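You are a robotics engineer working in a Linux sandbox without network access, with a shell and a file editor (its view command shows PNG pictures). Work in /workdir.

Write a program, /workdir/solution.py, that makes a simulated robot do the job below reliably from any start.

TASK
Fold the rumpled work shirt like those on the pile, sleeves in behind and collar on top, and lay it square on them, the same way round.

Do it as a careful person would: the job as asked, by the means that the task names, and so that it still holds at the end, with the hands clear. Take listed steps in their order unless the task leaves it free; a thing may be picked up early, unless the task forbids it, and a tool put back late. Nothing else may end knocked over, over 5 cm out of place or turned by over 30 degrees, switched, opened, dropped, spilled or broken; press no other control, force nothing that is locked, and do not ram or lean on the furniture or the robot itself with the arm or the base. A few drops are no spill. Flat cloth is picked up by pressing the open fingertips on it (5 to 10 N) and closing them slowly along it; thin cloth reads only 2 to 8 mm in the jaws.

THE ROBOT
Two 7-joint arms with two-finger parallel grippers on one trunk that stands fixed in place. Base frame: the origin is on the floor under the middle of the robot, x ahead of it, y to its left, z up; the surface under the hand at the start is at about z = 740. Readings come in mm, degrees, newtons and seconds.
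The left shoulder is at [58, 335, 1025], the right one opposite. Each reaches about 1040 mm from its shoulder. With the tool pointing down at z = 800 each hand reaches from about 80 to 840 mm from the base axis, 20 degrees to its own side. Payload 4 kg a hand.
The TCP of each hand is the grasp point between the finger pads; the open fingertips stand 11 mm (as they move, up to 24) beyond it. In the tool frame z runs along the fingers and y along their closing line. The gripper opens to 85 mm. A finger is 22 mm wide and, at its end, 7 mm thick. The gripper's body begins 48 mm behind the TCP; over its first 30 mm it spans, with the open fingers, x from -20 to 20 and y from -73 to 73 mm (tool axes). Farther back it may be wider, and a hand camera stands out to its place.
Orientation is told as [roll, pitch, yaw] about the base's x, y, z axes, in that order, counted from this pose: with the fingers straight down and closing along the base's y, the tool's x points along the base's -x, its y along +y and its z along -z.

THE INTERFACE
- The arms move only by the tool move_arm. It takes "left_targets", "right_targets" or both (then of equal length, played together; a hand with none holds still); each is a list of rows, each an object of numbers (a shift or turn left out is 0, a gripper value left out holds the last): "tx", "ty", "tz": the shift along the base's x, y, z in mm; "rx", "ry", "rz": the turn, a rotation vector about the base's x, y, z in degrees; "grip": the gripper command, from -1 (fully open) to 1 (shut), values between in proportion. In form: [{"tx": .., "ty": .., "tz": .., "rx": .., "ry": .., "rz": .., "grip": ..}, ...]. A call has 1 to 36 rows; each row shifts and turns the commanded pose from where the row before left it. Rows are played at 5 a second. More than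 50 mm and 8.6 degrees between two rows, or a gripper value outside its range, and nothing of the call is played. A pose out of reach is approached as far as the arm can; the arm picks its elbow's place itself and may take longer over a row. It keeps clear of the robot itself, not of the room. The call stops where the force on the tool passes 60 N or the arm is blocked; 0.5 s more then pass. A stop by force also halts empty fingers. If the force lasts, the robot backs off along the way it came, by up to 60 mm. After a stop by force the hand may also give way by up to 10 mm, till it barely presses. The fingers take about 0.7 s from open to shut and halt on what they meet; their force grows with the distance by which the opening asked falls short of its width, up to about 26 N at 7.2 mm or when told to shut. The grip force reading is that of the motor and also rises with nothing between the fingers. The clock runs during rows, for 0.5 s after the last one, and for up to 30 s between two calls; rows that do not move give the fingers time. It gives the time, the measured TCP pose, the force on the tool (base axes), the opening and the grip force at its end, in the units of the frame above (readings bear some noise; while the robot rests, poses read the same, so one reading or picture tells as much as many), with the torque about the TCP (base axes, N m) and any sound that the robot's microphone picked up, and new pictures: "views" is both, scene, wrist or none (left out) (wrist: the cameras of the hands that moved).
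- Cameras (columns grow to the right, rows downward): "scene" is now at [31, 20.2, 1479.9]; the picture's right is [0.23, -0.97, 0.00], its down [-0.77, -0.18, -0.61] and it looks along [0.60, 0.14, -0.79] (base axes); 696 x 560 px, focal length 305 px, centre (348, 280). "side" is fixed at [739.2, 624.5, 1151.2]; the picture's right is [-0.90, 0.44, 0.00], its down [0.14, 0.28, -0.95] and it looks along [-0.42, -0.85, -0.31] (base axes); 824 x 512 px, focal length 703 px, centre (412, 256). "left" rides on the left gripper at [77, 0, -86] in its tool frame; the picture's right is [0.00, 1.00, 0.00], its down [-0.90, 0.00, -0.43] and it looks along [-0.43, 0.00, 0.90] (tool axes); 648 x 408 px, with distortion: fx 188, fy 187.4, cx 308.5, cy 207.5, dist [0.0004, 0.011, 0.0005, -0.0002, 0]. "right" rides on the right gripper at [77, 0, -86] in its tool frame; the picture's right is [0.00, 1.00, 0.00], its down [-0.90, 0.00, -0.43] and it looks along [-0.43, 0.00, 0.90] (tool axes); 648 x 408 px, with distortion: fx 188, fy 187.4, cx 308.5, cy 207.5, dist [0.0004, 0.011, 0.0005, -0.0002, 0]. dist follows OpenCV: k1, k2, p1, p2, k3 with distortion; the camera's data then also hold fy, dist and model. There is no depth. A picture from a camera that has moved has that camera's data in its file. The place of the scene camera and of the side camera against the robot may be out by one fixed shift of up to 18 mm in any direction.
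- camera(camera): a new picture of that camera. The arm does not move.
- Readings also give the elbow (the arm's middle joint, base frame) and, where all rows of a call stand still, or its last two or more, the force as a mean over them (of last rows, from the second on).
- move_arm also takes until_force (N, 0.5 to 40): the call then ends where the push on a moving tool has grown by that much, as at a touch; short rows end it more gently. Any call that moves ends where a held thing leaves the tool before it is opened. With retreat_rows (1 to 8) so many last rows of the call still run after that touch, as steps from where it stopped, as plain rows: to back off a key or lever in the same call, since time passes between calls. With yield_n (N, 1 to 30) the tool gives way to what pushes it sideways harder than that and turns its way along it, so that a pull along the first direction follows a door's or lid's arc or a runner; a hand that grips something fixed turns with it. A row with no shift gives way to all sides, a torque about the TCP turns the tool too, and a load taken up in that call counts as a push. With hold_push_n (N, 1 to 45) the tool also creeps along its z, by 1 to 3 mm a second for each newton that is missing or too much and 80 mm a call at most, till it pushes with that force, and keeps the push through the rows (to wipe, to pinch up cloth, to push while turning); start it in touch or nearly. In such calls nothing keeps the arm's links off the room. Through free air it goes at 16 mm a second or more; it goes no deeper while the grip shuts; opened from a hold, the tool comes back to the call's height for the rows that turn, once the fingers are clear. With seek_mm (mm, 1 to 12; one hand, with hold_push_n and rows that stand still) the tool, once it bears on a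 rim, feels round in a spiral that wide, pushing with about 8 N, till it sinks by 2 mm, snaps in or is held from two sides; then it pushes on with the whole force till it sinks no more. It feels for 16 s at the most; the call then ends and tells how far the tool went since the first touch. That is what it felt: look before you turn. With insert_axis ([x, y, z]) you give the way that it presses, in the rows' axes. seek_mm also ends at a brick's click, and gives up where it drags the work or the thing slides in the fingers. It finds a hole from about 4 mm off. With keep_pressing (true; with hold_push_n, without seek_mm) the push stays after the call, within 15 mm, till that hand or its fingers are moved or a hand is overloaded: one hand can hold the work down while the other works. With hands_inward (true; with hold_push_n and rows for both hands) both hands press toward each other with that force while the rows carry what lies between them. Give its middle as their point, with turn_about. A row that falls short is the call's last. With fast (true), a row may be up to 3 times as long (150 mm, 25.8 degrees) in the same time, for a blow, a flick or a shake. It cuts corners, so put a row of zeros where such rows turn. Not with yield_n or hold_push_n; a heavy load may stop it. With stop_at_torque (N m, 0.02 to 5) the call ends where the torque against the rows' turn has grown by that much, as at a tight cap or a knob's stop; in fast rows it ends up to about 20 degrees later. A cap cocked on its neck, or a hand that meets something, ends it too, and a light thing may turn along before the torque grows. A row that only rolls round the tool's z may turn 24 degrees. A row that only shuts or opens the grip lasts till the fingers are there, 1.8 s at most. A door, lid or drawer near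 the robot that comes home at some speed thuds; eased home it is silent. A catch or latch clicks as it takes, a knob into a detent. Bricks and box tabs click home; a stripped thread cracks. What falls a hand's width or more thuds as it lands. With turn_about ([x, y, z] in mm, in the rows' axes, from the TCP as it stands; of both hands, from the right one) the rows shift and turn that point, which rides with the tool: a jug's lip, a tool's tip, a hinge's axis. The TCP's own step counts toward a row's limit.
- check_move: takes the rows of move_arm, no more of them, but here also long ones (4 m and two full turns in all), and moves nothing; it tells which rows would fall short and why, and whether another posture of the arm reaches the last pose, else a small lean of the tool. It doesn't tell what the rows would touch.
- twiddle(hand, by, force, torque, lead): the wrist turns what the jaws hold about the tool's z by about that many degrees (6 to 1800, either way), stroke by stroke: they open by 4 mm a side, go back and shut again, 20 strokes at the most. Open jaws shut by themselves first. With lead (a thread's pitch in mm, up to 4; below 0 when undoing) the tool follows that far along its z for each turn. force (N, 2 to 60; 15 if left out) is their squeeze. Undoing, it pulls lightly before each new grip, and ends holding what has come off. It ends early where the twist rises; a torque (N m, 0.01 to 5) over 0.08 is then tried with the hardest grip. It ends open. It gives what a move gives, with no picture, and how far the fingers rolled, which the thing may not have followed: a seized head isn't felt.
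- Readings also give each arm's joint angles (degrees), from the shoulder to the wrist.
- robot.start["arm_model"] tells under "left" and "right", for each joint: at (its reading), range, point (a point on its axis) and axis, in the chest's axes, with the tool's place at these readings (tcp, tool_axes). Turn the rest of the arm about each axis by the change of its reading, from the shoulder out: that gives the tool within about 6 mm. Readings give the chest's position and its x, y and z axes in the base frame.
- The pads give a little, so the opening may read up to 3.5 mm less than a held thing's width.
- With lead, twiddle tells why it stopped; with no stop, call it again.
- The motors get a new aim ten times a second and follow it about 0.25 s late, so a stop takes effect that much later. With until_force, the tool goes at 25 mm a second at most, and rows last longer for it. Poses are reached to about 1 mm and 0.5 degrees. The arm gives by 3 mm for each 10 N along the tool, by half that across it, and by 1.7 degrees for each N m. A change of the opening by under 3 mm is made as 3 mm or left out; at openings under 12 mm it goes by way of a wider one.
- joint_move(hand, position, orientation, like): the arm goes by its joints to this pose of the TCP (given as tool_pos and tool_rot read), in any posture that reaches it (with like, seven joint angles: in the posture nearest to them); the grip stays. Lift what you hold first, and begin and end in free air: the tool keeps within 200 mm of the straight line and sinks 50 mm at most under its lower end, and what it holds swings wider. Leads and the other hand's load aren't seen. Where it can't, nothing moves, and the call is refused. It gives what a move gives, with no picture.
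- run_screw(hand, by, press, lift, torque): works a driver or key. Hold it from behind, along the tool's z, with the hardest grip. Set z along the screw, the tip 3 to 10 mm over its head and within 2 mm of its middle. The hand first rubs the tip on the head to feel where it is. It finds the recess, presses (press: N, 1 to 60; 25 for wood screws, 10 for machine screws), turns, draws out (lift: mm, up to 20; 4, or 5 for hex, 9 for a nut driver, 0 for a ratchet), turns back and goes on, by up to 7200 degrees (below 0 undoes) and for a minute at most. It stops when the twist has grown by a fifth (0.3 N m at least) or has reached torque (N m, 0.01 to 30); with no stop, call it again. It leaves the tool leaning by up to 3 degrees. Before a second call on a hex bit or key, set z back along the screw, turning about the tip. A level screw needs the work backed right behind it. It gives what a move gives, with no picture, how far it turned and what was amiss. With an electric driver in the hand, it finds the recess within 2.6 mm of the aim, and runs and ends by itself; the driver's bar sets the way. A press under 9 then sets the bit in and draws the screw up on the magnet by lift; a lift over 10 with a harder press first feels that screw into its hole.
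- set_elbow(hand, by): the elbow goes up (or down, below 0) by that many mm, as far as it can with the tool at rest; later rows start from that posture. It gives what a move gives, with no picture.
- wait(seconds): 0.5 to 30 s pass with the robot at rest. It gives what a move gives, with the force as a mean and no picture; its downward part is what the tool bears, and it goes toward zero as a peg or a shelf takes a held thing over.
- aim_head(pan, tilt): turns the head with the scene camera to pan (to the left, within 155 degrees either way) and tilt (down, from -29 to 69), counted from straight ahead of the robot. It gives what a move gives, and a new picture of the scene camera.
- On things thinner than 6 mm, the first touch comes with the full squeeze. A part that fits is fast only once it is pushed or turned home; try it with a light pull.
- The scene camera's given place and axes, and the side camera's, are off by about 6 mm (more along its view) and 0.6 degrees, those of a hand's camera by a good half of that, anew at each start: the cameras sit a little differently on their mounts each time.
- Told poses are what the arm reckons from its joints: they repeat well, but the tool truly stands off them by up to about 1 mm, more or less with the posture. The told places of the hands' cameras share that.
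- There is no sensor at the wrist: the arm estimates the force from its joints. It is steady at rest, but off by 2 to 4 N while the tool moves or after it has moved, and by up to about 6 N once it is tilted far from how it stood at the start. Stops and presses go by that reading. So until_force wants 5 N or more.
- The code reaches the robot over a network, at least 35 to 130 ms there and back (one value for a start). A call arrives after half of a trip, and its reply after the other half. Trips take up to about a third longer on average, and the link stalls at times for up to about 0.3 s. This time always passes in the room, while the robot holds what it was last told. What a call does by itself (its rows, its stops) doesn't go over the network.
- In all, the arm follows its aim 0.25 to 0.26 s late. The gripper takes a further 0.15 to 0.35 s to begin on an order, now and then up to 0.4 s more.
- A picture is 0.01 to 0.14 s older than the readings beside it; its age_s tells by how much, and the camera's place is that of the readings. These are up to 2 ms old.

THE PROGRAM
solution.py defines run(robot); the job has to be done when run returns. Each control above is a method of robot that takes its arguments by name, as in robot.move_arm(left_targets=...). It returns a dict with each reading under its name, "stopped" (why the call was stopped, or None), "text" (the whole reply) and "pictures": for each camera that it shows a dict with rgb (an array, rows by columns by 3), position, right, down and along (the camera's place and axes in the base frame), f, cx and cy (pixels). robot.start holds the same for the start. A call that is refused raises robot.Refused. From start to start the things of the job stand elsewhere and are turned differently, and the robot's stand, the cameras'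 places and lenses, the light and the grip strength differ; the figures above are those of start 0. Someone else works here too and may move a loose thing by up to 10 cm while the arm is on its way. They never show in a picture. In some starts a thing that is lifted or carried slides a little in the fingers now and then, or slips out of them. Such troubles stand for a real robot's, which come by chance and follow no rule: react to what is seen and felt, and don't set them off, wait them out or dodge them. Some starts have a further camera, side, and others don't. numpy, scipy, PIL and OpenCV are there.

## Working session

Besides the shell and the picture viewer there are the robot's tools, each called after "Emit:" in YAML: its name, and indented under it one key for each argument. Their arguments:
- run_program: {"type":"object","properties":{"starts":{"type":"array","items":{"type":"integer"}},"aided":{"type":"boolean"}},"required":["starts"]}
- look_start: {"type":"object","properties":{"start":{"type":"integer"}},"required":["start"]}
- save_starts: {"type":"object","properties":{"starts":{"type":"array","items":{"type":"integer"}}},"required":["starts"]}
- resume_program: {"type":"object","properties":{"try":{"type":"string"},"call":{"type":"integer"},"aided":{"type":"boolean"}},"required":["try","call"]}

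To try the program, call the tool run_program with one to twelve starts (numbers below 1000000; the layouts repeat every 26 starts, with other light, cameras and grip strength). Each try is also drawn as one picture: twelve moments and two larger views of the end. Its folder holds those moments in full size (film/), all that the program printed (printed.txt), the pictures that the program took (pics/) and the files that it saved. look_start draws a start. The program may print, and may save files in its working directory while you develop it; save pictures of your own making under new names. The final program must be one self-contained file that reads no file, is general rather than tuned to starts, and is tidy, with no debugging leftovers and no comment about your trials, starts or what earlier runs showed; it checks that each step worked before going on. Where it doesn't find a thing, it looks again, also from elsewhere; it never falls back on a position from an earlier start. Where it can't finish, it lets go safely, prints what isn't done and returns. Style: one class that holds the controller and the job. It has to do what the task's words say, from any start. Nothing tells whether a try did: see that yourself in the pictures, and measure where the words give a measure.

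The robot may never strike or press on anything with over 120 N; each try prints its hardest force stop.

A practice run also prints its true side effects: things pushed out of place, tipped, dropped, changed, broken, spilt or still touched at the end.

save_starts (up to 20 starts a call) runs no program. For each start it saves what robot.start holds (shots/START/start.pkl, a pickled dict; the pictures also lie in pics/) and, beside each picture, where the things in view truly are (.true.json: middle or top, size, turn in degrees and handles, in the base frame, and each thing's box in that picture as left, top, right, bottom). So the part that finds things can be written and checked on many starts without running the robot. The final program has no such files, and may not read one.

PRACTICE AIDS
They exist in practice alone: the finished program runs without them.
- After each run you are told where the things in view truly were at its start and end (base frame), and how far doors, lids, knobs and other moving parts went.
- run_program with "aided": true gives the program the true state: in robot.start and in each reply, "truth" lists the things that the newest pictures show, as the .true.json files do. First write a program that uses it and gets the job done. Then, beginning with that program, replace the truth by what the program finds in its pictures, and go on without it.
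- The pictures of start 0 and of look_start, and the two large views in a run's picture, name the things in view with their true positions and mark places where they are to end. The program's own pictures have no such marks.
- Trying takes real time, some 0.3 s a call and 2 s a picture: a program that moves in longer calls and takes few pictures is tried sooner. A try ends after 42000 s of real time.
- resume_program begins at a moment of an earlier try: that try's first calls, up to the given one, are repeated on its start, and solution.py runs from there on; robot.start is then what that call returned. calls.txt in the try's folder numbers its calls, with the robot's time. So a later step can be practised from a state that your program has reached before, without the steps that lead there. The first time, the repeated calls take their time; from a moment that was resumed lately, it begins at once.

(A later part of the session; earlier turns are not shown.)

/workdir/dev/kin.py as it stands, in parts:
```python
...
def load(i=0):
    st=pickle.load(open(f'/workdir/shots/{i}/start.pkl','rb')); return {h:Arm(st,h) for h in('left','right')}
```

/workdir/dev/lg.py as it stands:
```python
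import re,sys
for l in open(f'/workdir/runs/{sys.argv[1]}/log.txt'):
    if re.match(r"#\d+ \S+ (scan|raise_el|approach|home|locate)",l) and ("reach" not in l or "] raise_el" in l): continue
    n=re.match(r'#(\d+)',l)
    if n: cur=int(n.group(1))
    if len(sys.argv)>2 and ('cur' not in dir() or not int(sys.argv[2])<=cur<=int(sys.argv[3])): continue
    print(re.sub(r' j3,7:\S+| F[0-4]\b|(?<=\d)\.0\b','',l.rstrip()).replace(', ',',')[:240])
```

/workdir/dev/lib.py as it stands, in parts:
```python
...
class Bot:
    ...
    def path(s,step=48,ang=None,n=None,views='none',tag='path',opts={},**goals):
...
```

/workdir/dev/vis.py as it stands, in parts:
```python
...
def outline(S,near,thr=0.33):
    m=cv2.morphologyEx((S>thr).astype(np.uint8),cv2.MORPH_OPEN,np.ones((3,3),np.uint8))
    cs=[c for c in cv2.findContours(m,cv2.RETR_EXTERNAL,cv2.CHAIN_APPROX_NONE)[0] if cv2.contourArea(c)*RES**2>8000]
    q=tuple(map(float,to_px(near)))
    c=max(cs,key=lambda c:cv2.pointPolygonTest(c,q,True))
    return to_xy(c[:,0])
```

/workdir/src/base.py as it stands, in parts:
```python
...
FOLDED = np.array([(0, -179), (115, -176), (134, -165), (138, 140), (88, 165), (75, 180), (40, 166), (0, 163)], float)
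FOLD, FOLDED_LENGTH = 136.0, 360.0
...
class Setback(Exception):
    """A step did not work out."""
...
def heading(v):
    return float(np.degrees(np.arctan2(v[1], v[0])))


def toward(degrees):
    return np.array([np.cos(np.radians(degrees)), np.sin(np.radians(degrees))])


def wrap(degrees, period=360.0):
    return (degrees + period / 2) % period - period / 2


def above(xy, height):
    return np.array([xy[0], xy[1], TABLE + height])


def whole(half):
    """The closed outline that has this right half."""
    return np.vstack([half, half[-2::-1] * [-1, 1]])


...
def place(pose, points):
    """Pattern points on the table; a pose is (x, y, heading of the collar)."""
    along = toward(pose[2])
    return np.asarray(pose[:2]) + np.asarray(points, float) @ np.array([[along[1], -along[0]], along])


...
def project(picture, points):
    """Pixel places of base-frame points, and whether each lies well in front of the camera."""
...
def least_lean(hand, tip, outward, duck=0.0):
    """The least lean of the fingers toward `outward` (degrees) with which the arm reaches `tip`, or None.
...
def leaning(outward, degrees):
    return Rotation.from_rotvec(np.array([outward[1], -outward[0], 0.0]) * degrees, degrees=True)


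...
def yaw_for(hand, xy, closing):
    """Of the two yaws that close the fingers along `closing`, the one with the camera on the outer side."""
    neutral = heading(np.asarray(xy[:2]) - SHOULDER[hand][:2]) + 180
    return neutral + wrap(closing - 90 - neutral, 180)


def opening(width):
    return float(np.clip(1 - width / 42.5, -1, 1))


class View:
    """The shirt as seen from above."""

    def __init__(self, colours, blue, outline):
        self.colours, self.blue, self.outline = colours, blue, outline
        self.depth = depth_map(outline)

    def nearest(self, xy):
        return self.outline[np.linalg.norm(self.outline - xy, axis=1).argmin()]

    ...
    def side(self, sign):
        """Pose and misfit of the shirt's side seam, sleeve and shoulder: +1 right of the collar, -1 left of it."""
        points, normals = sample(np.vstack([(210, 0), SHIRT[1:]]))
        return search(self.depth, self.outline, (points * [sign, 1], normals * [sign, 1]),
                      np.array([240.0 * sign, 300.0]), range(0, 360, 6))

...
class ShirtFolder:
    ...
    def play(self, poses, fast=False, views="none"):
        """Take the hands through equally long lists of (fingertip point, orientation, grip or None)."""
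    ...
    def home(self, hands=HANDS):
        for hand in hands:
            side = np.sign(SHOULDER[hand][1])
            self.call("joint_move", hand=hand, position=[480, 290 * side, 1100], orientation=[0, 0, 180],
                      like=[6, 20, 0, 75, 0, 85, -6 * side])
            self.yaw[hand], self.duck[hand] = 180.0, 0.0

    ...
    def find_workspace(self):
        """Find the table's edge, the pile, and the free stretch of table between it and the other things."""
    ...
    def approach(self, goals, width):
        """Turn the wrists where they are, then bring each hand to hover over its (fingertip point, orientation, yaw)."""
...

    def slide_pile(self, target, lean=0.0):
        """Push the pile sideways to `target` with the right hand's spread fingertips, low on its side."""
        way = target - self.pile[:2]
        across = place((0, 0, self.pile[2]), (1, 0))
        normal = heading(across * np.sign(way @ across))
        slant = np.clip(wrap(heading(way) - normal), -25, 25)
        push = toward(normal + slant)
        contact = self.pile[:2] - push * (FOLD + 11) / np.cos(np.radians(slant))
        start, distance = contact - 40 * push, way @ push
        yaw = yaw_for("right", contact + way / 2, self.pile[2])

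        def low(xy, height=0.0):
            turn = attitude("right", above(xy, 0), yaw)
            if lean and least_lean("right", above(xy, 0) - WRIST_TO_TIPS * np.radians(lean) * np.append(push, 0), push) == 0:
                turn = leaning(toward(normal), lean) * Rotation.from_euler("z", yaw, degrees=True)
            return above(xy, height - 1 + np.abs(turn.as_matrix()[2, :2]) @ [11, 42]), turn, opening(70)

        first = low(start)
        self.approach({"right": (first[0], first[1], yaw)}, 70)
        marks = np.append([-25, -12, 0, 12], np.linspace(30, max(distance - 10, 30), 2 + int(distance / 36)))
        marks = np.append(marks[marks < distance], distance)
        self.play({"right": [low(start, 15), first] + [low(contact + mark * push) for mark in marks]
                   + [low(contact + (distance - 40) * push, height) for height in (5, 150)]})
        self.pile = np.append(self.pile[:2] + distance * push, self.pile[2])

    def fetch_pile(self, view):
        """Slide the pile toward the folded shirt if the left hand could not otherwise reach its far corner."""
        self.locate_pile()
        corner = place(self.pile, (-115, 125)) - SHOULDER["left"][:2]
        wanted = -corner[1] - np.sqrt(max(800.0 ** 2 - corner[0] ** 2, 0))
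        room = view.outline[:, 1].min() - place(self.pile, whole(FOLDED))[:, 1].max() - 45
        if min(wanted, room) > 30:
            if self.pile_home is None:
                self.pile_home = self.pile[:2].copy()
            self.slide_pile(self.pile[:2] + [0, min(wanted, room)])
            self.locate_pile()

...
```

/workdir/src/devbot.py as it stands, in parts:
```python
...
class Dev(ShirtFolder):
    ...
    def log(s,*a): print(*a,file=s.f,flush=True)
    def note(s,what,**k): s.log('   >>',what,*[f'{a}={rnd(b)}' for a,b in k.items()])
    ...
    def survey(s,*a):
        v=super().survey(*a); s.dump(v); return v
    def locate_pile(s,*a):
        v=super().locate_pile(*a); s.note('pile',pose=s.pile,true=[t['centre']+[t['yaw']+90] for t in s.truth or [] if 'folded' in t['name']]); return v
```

View /workdir/view/z2.png

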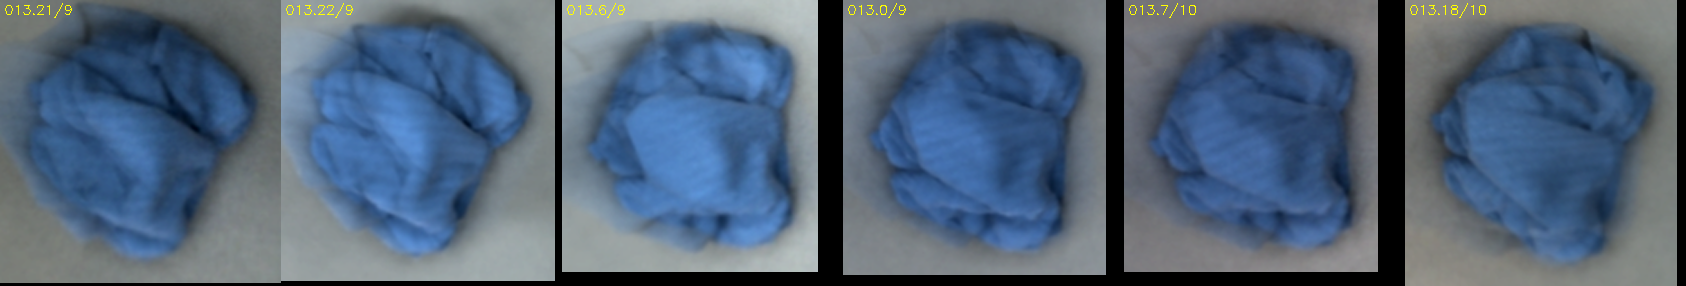

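```bash
cd /workdir && python3 - <<'E'
import json,glob,numpy as np,cv2,sys,pickle
T=json.load(open('shots/0/pics/000_scene.true.json'))
for t in T['things']:
    if 'shirt' in t['name']: print(t)
print([k for k in T if k!='things'])
sys.path.insert(0,'src'); from base import *
def pic(r,n):
    j=json.load(open(f'runs/{r}/pics/{n}.json')); c=j.get('camera',j); c=dict(c); c['rgb']=cv2.imread(f'runs/{r}/pics/{n}.png')[...,::-1]
    for k in('position','right','down','along'): c[k]=np.array(c[k])
    return c
print(open('runs/013_start21/pics/007_right.json').read()[:700])
E
```

```text
{'name': 'rumpled work shirt', 'centre': [594.0, 103.0, 785.0], 'corners': [[677.0, 164.0, 831.0], [516.0, 180.0, 741.0], [456.0, 24.0, 742.0], [670.0, -22.0, 741.0]], 'top_z': 873.0, 'own_corners': [[593.0, 115.0, 795.0], [513.0, 74.0, 741.0], [569.0, 113.0, 741.0], [622.0, -19.0, 741.0]], 'lies_open': 0.13, 'neck': [598.0, 65.0, 744.0], 'box': [330, 242, 410, 328]}
['time_s']
{"position": [736.2, -575.3, 1193.0], "right": [-0.0027, -0.9983, 0.0591], "down": [-0.9604, 0.019, 0.2779], "along": [-0.2786, -0.056, -0.9588], "f": 188.0, "cx": 308.5, "cy": 207.5, "fy": 187.4, "dist": [0.0004, 0.011, 0.0005, -0.0002, 0], "model": "radial", "age_s": 0.043}
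```

```bash
cd /workdir && cat > dev/pilemeas.py <<'E'
import json,glob,numpy as np,cv2,sys,pickle
sys.path.insert(0,'/workdir/src'); sys.path.insert(0,'/workdir/dev'); from base import *
def pic(r,n):
    c=json.load(open(f'/workdir/runs/{r}/pics/{n}.json')); c['rgb']=cv2.imread(f'/workdir/runs/{r}/pics/{n}.png')[...,::-1]
    for k in('position','right','down','along'): c[k]=np.array(c[k])
    return c
def ortho(p,pose,z,half=(200,240),res=.6):
    a,b=np.meshgrid(np.arange(-half[0],half[0],res),np.arange(half[1],-half[1],-res))
    xy=place(pose,np.dstack([a,b]).reshape(-1,2)).reshape(a.shape+(2,))
    u,v,_=project(p,np.dstack([xy,np.full(a.shape,z)])); return cv2.remap(np.ascontiguousarray(p['rgb'][...,::-1]),u,v,cv2.INTER_CUBIC)
if __name__=='__main__':
    ims=[]
    for n in('007_right','009_right'):
        p=pic('013_start21',n); print(p['position']); im=cv2.convertScaleAbs(ortho(p,np.array([626,-584,15.]),777),alpha=1.4)
        cv2.rectangle(im,(int(57/.6),int(54/.6)),(int(343/.6),int(426/.6)),(0,0,255),1); ims.append(im)
    cv2.imwrite('/workdir/view/z.png',np.hstack(ims))
E
python3 dev/pilemeas.py; python3 -c "
import json
for f in ['000_right','000_side']:
    for t in json.load(open(f'/workdir/shots/21/pics/{f}.true.json'))['things']:
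        if 'folded' in t['name']: print(t)
"
```

```text
[ 736.2 -575.3 1193. ]
[ 499.1 -579.2 1181.1]
```

View /workdir/view/z.png

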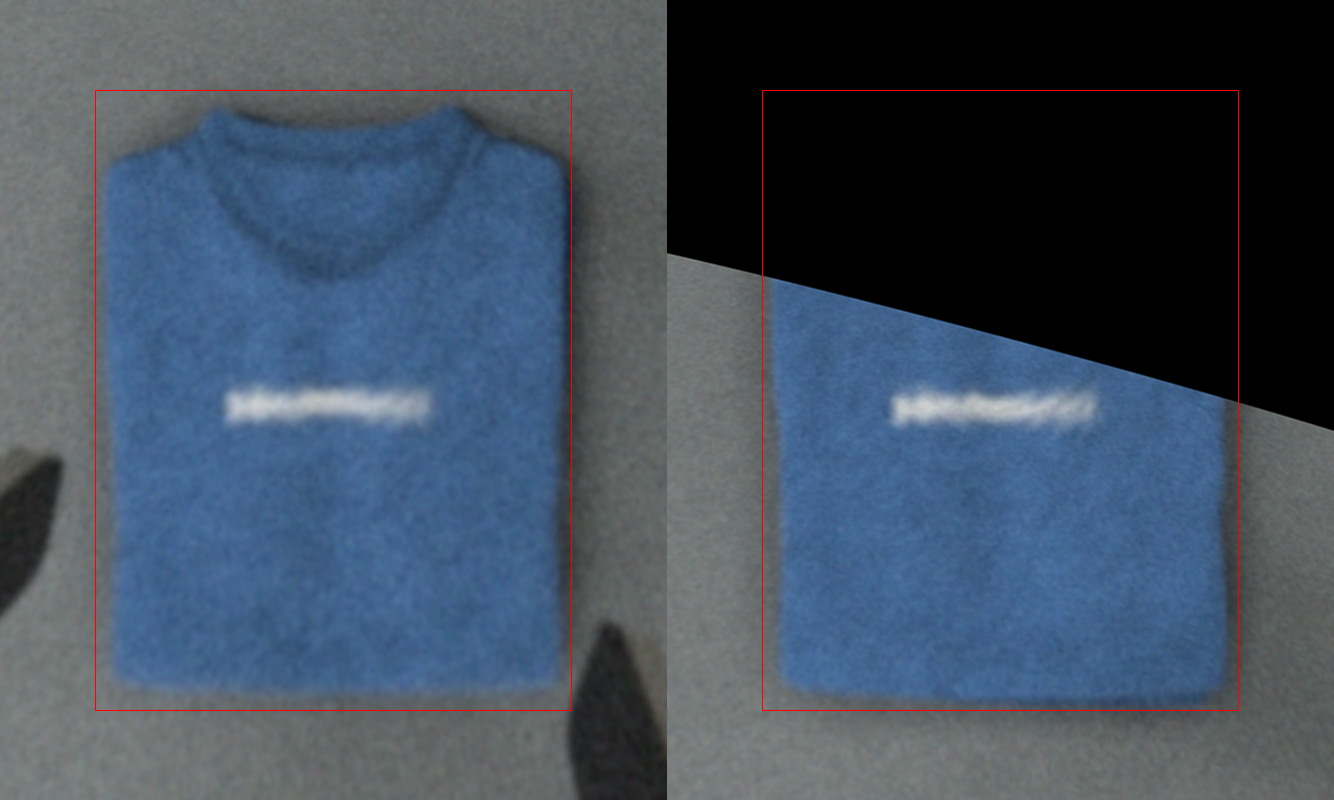

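```bash
cd /workdir && cp src/base.py dev/base_013.py && python3 - <<'E'
import re
s=open('src/base.py').read()
a=s.index('    def slide_pile('); b=s.index('    def fetch_pile(')
s=s[:a]+'''    def slide_pile(self, target, lean=0.0):
        """Push the pile sideways to the pose `target` with the right hand's spread fingertips, low on its side."""
        way = target[:2] - self.pile[:2]
        across = place((0, 0, self.pile[2]), (1, 0))
        normal = heading(across * np.sign(way @ across))
        slant = np.clip(wrap(heading(way) - normal), -28, 28)
        push = toward(normal + slant)
        contact = self.pile[:2] - push * (FOLD + 12) / np.cos(np.radians(slant))
        distance = way @ push
        yaw = yaw_for("right", contact + way / 2, self.pile[2])

        def low(mark, height=0.0):
            xy, turn = contact + mark * push, (target[2] - self.pile[2]) * np.clip(2 * mark / distance, 0, 1)
            outward = toward(self.pile[2] + turn - 90)
            needed = least_lean("right", above(xy, 0), outward)
            if needed is None:
                raise Setback("the pile's side is out of reach")
            tilt = max(lean, needed) if needed > -1 else needed
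            tip = above(xy, height + 4 + 11 * abs(np.sin(np.radians(tilt))) - retraction(70))
            return tip, leaning(outward, tilt) * Rotation.from_euler("z", yaw + turn, degrees=True), opening(70)

        self.approach({"right": (*low(-45)[:2], yaw)}, 70)
        marks = np.append([-45, -30, -15, 0, 12], np.linspace(30, max(distance - 10, 30), 2 + int(distance / 36)))
        self.play({"right": [low(-45, 15)] + [low(mark) for mark in marks[marks < distance]]
                   + [low(distance), low(distance - 40, 5), low(distance - 40, 150)]})
        self.yaw["right"] += target[2] - self.pile[2]
        self.pile = np.append(self.pile[:2] + distance * push, target[2])

'''+s[b:]
s=s.replace('''class View:
''','''def retraction(width):
    """How far the fingertips stand back from the fingertip point at this opening."""
    return 55.15 - np.sqrt(57.15 ** 2 - (width / 2 - 5.5) ** 2)


class View:
''')
s=s.replace("self.pile_home = self.pile[:2].copy()","self.pile_home = self.pile.copy()").replace("self.slide_pile(self.pile[:2] + [0, min(wanted, room)])","self.slide_pile(self.pile + [0, min(wanted, room), 0])")
open('src/base.py','w').write(s)
E
cat > solution.py <<'E'
import sys; sys.path.insert(0,'/workdir/src')
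from devbot import *
def run(robot):
    b=Dev(robot); b.home(); b.find_workspace(); b.note('ws',edge=b.edge,middle=b.middle,axis=b.axis,room=b.room)
    try:
        v=b.survey(); b.locate_pile(); home=b.pile.copy()
        room=v.outline[:,1].min()-place(b.pile,whole(FOLDED))[:,1].max()-50
        b.slide_pile(b.pile+[0,min(room,300),0]); b.locate_pile()
        b.slide_pile(home,15.0); b.locate_pile(); b.note('err',d=b.pile-home)
    except Setback as e: b.log('SETBACK',e)
E
python3 -c "
import sys; sys.path.insert(0,'src'); from base import *
print([round(retraction(w),1) for w in (0,11,44,70,85)])"
```

```text
[np.float64(-1.7), np.float64(-2.0), np.float64(0.4), np.float64(6.2), np.float64(11.6)]
```

Emit:
run_program:
  starts: [22,6,20,1,3,8]
  aided: true

```text
start 22: the program ran to its end; ended at 34 s after 11 calls; force stops 0; side effects: none; picture: runs/014_start22/film.png
truly, at the start (base frame, mm): rumpled work shirt middle [666.0, -124.0, 785.0], its own corners (two of the hem, then the upper outer ends) [[670.0, -113.0, 795.0], [579.0, -117.0, 741.0], [647.0, -106.0, 741.0], [641.0, -247.0, 741.0]], the middle of its top edge [654.0, -161.0, 744.0], 13% lying open
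truly, at the end (base frame, mm): rumpled work shirt middle [666.0, -124.0, 785.0], its own corners (two of the hem, then the upper outer ends) [[670.0, -113.0, 795.0], [579.0, -117.0, 741.0], [647.0, -106.0, 741.0], [641.0, -247.0, 741.0]], the middle of its top edge [654.0, -161.0, 744.0], 13% lying open; folded work shirt middle [649.0, -758.0, 769.0], turned -98.0 degrees; folded work shirt middle [652.0, -768.0, 749.0], turned -101.0 degrees; boxed cell middle [618.0, 355.0, 750.0], turned 5.0 degrees
truly, parts that move: brown accessory box lid flap turns from 90 (shut) to 0 (open) degrees: 0 at the start, 0 to 0 on the way, 0 at the end

start 6: the program ran to its end; ended at 70 s after 25 calls; force stops 0; side effects: none; picture: runs/014_start6/film.png
truly, at the start (base frame, mm): rumpled work shirt middle [520.0, -155.0, 785.0], its own corners (two of the hem, then the upper outer ends) [[517.0, -143.0, 795.0], [443.0, -194.0, 741.0], [494.0, -149.0, 741.0], [563.0, -272.0, 741.0]], the middle of its top edge [529.0, -192.0, 744.0], 13% lying open; boxed cell middle [518.0, 255.0, 750.0], turned 5.0 degrees
truly, at the end (base frame, mm): rumpled work shirt middle [520.0, -155.0, 785.0], its own corners (two of the hem, then the upper outer ends) [[517.0, -143.0, 795.0], [443.0, -194.0, 741.0], [494.0, -149.0, 741.0], [563.0, -272.0, 741.0]], the middle of its top edge [529.0, -192.0, 744.0], 13% lying open; folded work shirt middle [579.0, -755.0, 769.0], turned -70.0 degrees; folded work shirt middle [584.0, -761.0, 749.0], turned -71.0 degrees; boxed cell middle [518.0, 255.0, 750.0], turned 5.0 degrees
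truly, parts that move: brown accessory box lid flap turns from 90 (shut) to 0 (open) degrees: 0 at the start, 0 to 0 on the way, 0 at the end; brown accessory box lid turns from 90 (shut) to 0 (open) degrees: 0 at the start, 0 to 0 on the way, 0 at the end; brown accessory box right lid wing turns from 90 (shut) to 0 (open) degrees: 0 at the start, 0 to 0 on the way, 0 at the end; brown accessory box left lid wing turns from 90 (shut) to 0 (open) degrees: 0 at the start, 0 to 0 on the way, 0 at the end

start 20: the program ran to its end; ended at 70 s after 27 calls; force stops 0; side effects: none; picture: runs/014_start20/film.png
truly, at the start (base frame, mm): rumpled work shirt middle [569.0, -90.0, 785.0], its own corners (two of the hem, then the upper outer ends) [[571.0, -79.0, 795.0], [484.0, -100.0, 741.0], [547.0, -75.0, 741.0], [568.0, -216.0, 741.0]], the middle of its top edge [565.0, -128.0, 744.0], 13% lying open; boxed cell middle [568.0, 305.0, 750.0], turned 5.0 degrees
truly, at the end (base frame, mm): rumpled work shirt middle [569.0, -90.0, 785.0], its own corners (two of the hem, then the upper outer ends) [[571.0, -78.0, 795.0], [484.0, -100.0, 741.0], [547.0, -75.0, 741.0], [568.0, -216.0, 741.0]], the middle of its top edge [565.0, -128.0, 744.0], 13% lying open; folded work shirt middle [611.0, -732.0, 769.0], turned -93.0 degrees; boxed cell middle [568.0, 305.0, 750.0], turned 5.0 degrees; folded work shirt middle [615.0, -741.0, 749.0], turned -96.0 degrees; brown accessory box lid flap middle [533.0, 428.0, 741.0], turned to 0.0 degrees (shut 90.0, open 0.0); brown accessory box right lid wing middle [422.0, 521.0, 741.0], turned to 0.0 degrees (shut 90.0, open 0.0)
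truly, parts that move: brown accessory box lid flap turns from 90 (shut) to 0 (open) degrees: 0 at the start, 0 to 0 on the way, 0 at the end; brown accessory box right lid wing turns from 90 (shut) to 0 (open) degrees: 0 at the start, 0 to 0 on the way, 0 at the end; brown accessory box lid turns from 90 (shut) to 0 (open) degrees: 0 at the start, 0 to 0 on the way, 0 at the end; brown accessory box left lid wing turns from 90 (shut) to 0 (open) degrees: 0 at the start, 0 to 0 on the way, 0 at the end

start 1: the program ran to its end; ended at 68 s after 25 calls; force stops 0; side effects: none; picture: runs/014_start1/film.png
truly, at the start (base frame, mm): rumpled work shirt middle [549.0, 19.0, 785.0], its own corners (two of the hem, then the upper outer ends) [[551.0, 31.0, 795.0], [464.0, 8.0, 741.0], [527.0, 34.0, 741.0], [551.0, -106.0, 741.0]], the middle of its top edge [545.0, -19.0, 744.0], 13% lying open; boxed cell middle [568.0, 405.0, 750.0], turned 5.0 degrees
truly, at the end (base frame, mm): rumpled work shirt middle [549.0, 19.0, 785.0], its own corners (two of the hem, then the upper outer ends) [[551.0, 31.0, 795.0], [464.0, 8.0, 741.0], [527.0, 34.0, 741.0], [551.0, -106.0, 741.0]], the middle of its top edge [545.0, -19.0, 744.0], 13% lying open; folded work shirt middle [681.0, -656.0, 769.0], turned -78.0 degrees; folded work shirt middle [684.0, -653.0, 749.0], turned -80.0 degrees; boxed cell middle [568.0, 405.0, 750.0], turned 5.0 degrees
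truly, parts that move: brown accessory box lid flap turns from 90 (shut) to 0 (open) degrees: 0 at the start, 0 to 0 on the way, 0 at the end

start 3: the program ran to its end; ended at 34 s after 11 calls; force stops 0; side effects: none; picture: runs/014_start3/film.png
truly, at the start (base frame, mm): rumpled work shirt middle [597.0, 32.0, 785.0], its own corners (two of the hem, then the upper outer ends) [[592.0, 43.0, 795.0], [528.0, -20.0, 741.0], [570.0, 33.0, 741.0], [661.0, -76.0, 741.0]], the middle of its top edge [613.0, -3.0, 744.0], 13% lying open; boxed cell middle [618.0, 455.0, 750.0], turned 5.0 degrees
truly, at the end (base frame, mm): rumpled work shirt middle [597.0, 32.0, 785.0], its own corners (two of the hem, then the upper outer ends) [[592.0, 43.0, 795.0], [528.0, -20.0, 741.0], [570.0, 33.0, 741.0], [661.0, -76.0, 741.0]], the middle of its top edge [613.0, -3.0, 744.0], 13% lying open; folded work shirt middle [701.0, -650.0, 769.0], turned -99.0 degrees; folded work shirt middle [704.0, -659.0, 749.0], turned -102.0 degrees; boxed cell middle [618.0, 455.0, 750.0], turned 5.0 degrees

start 8: the program ran to its end; ended at 67 s after 24 calls; force stops 0; side effects: none; picture: runs/014_start8/film.png
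truly, at the start (base frame, mm): rumpled work shirt middle [490.0, -54.0, 785.0], its own corners (two of the hem, then the upper outer ends) [[494.0, -43.0, 795.0], [404.0, -45.0, 741.0], [471.0, -35.0, 741.0], [463.0, -176.0, 741.0]], the middle of its top edge [477.0, -90.0, 744.0], 13% lying open; boxed cell middle [468.0, 405.0, 750.0], turned 5.0 degrees
truly, at the end (base frame, mm): rumpled work shirt middle [490.0, -54.0, 785.0], its own corners (two of the hem, then the upper outer ends) [[494.0, -43.0, 795.0], [404.0, -45.0, 741.0], [471.0, -35.0, 741.0], [463.0, -176.0, 741.0]], the middle of its top edge [477.0, -90.0, 744.0], 13% lying open; folded work shirt middle [542.0, -700.0, 769.0], turned -69.0 degrees; folded work shirt middle [545.0, -707.0, 749.0], turned -71.0 degrees; boxed cell middle [468.0, 405.0, 750.0], turned 5.0 degrees
truly, parts that move: brown accessory box lid flap turns from 90 (shut) to 0 (open) degrees: 0 at the start, 0 to 0 on the way, 0 at the end
```

```bash
cd /workdir; for s in 22 6 20 1 3 8; do echo == $s; python3 dev/lg.py 014_start$s | grep -v "^     T"; done
```

```text
== 22
   >> pile pose=[645.8,-753.3,-7.9] true=[[649,-758,769,-8],[652,-768,749,-11]]
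   >> ws edge=366 middle=-38 axis=656 room=931.8
   >> pile pose=[646,-753.6,-8] true=[[649,-758,769,-8],[652,-768,749,-11]]
SETBACK the pile's side is out of reach
== 6
   >> pile pose=[573.9,-760.5,19.5] true=[[574,-761,769,19],[578,-770,749,17]]
   >> ws edge=274 middle=-140 axis=564 room=815.8
   >> pile pose=[574.4,-760.8,19.5] true=[[574,-761,769,19],[578,-770,749,17]]
#15 [45.7|105] slide_pile<run(21) L[680,69,1075] w85.2 t11 R[575,-698,887] w70.1 t0
   >> pile pose=[557.7,-502.4,21.4] true=[[557,-501,769,22],[561,-511,749,20]]
#22 [63.6|162] slide_pile<run(21) L[680,68,1075] w85.2 t11 R[561,-565,889] w70.1 t15
   >> pile pose=[579.1,-754.5,20.1] true=[[579,-755,769,20],[584,-761,749,19]]
   >> err d=[4.7,6.3,0.6]
== 20
   >> pile pose=[611.8,-735.9,-5.6] true=[[615,-733,769,-5],[619,-747,749,-8]]
   >> ws edge=322 middle=-90 axis=612 room=868.4
   >> pile pose=[613.6,-735.6,-5.1] true=[[615,-733,769,-5],[619,-747,749,-8]]
#15 [45|105] slide_pile<run(22) L[707,120,1075] w85.1 t12 R[613,-623,887] w69.9 t0
   >> pile pose=[607.8,-431.8,-2.6] true=[[610,-430,769,-2],[615,-438,749,-5]]
#24 [63.2|164] slide_pile<run(22) L[451,250,1074] w85.1 t0 R[610,-548,890] w69.9 t15
   >> pile pose=[608.9,-735.3,-3.2] true=[[611,-732,769,-3],[615,-741,749,-6]]
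   >> err d=[-4.7,0.3,1.9]
== 1
   >> pile pose=[681.6,-660.1,10.5] true=[[680,-651,769,11],[685,-651,749,8]]
   >> ws edge=322 middle=20 axis=612 room=890.9
   >> pile pose=[681.1,-660,10.5] true=[[680,-651,769,11],[685,-651,749,8]]
#15 [45.6|106] slide_pile<run(22) L[707,230,1076] w85.1 t13 R[680,-550,888] w70.1 t0
   >> pile pose=[667.9,-366.4,12.6] true=[[667,-357,769,13],[670,-357,749,11]]
#22 [62.4|153] slide_pile<run(22) L[707,230,1076] w85.1 t13 R[672,-469,888] w70.1 t15
   >> pile pose=[681.3,-664.4,12] true=[[681,-656,769,12],[684,-653,749,10]]
   >> err d=[0.2,-4.4,1.5]
== 3
   >> pile pose=[697,-653.5,-8.9] true=[[701,-650,769,-9],[704,-659,749,-12]]
   >> ws edge=362 middle=68 axis=652 room=935.7
   >> pile pose=[697.6,-653.7,-9] true=[[701,-650,769,-9],[704,-659,749,-12]]
SETBACK the pile's side is out of reach
== 8
   >> pile pose=[534.8,-707.4,19.2] true=[[534,-708,769,20],[538,-718,749,17]]
   >> ws edge=218 middle=18 axis=545 room=921
   >> pile pose=[534.9,-707.5,19.3] true=[[534,-708,769,20],[538,-718,749,17]]
#16 [47.3|111] slide_pile<run(21) L[647,228,1076] w85.1 t1 R[534,-616,887] w70.1 t0
   >> pile pose=[518.4,-417.9,21.7] true=[[518,-419,769,22],[520,-429,749,20]]
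#21 [60.7|151] slide_pile<run(22) L[647,228,1076] w85.1 t1 R[524,-511,891] w70.1 t14
   >> pile pose=[542.3,-698.9,20.5] true=[[542,-700,769,21],[545,-707,749,19]]
   >> err d=[7.4,8.6,1.2]
```

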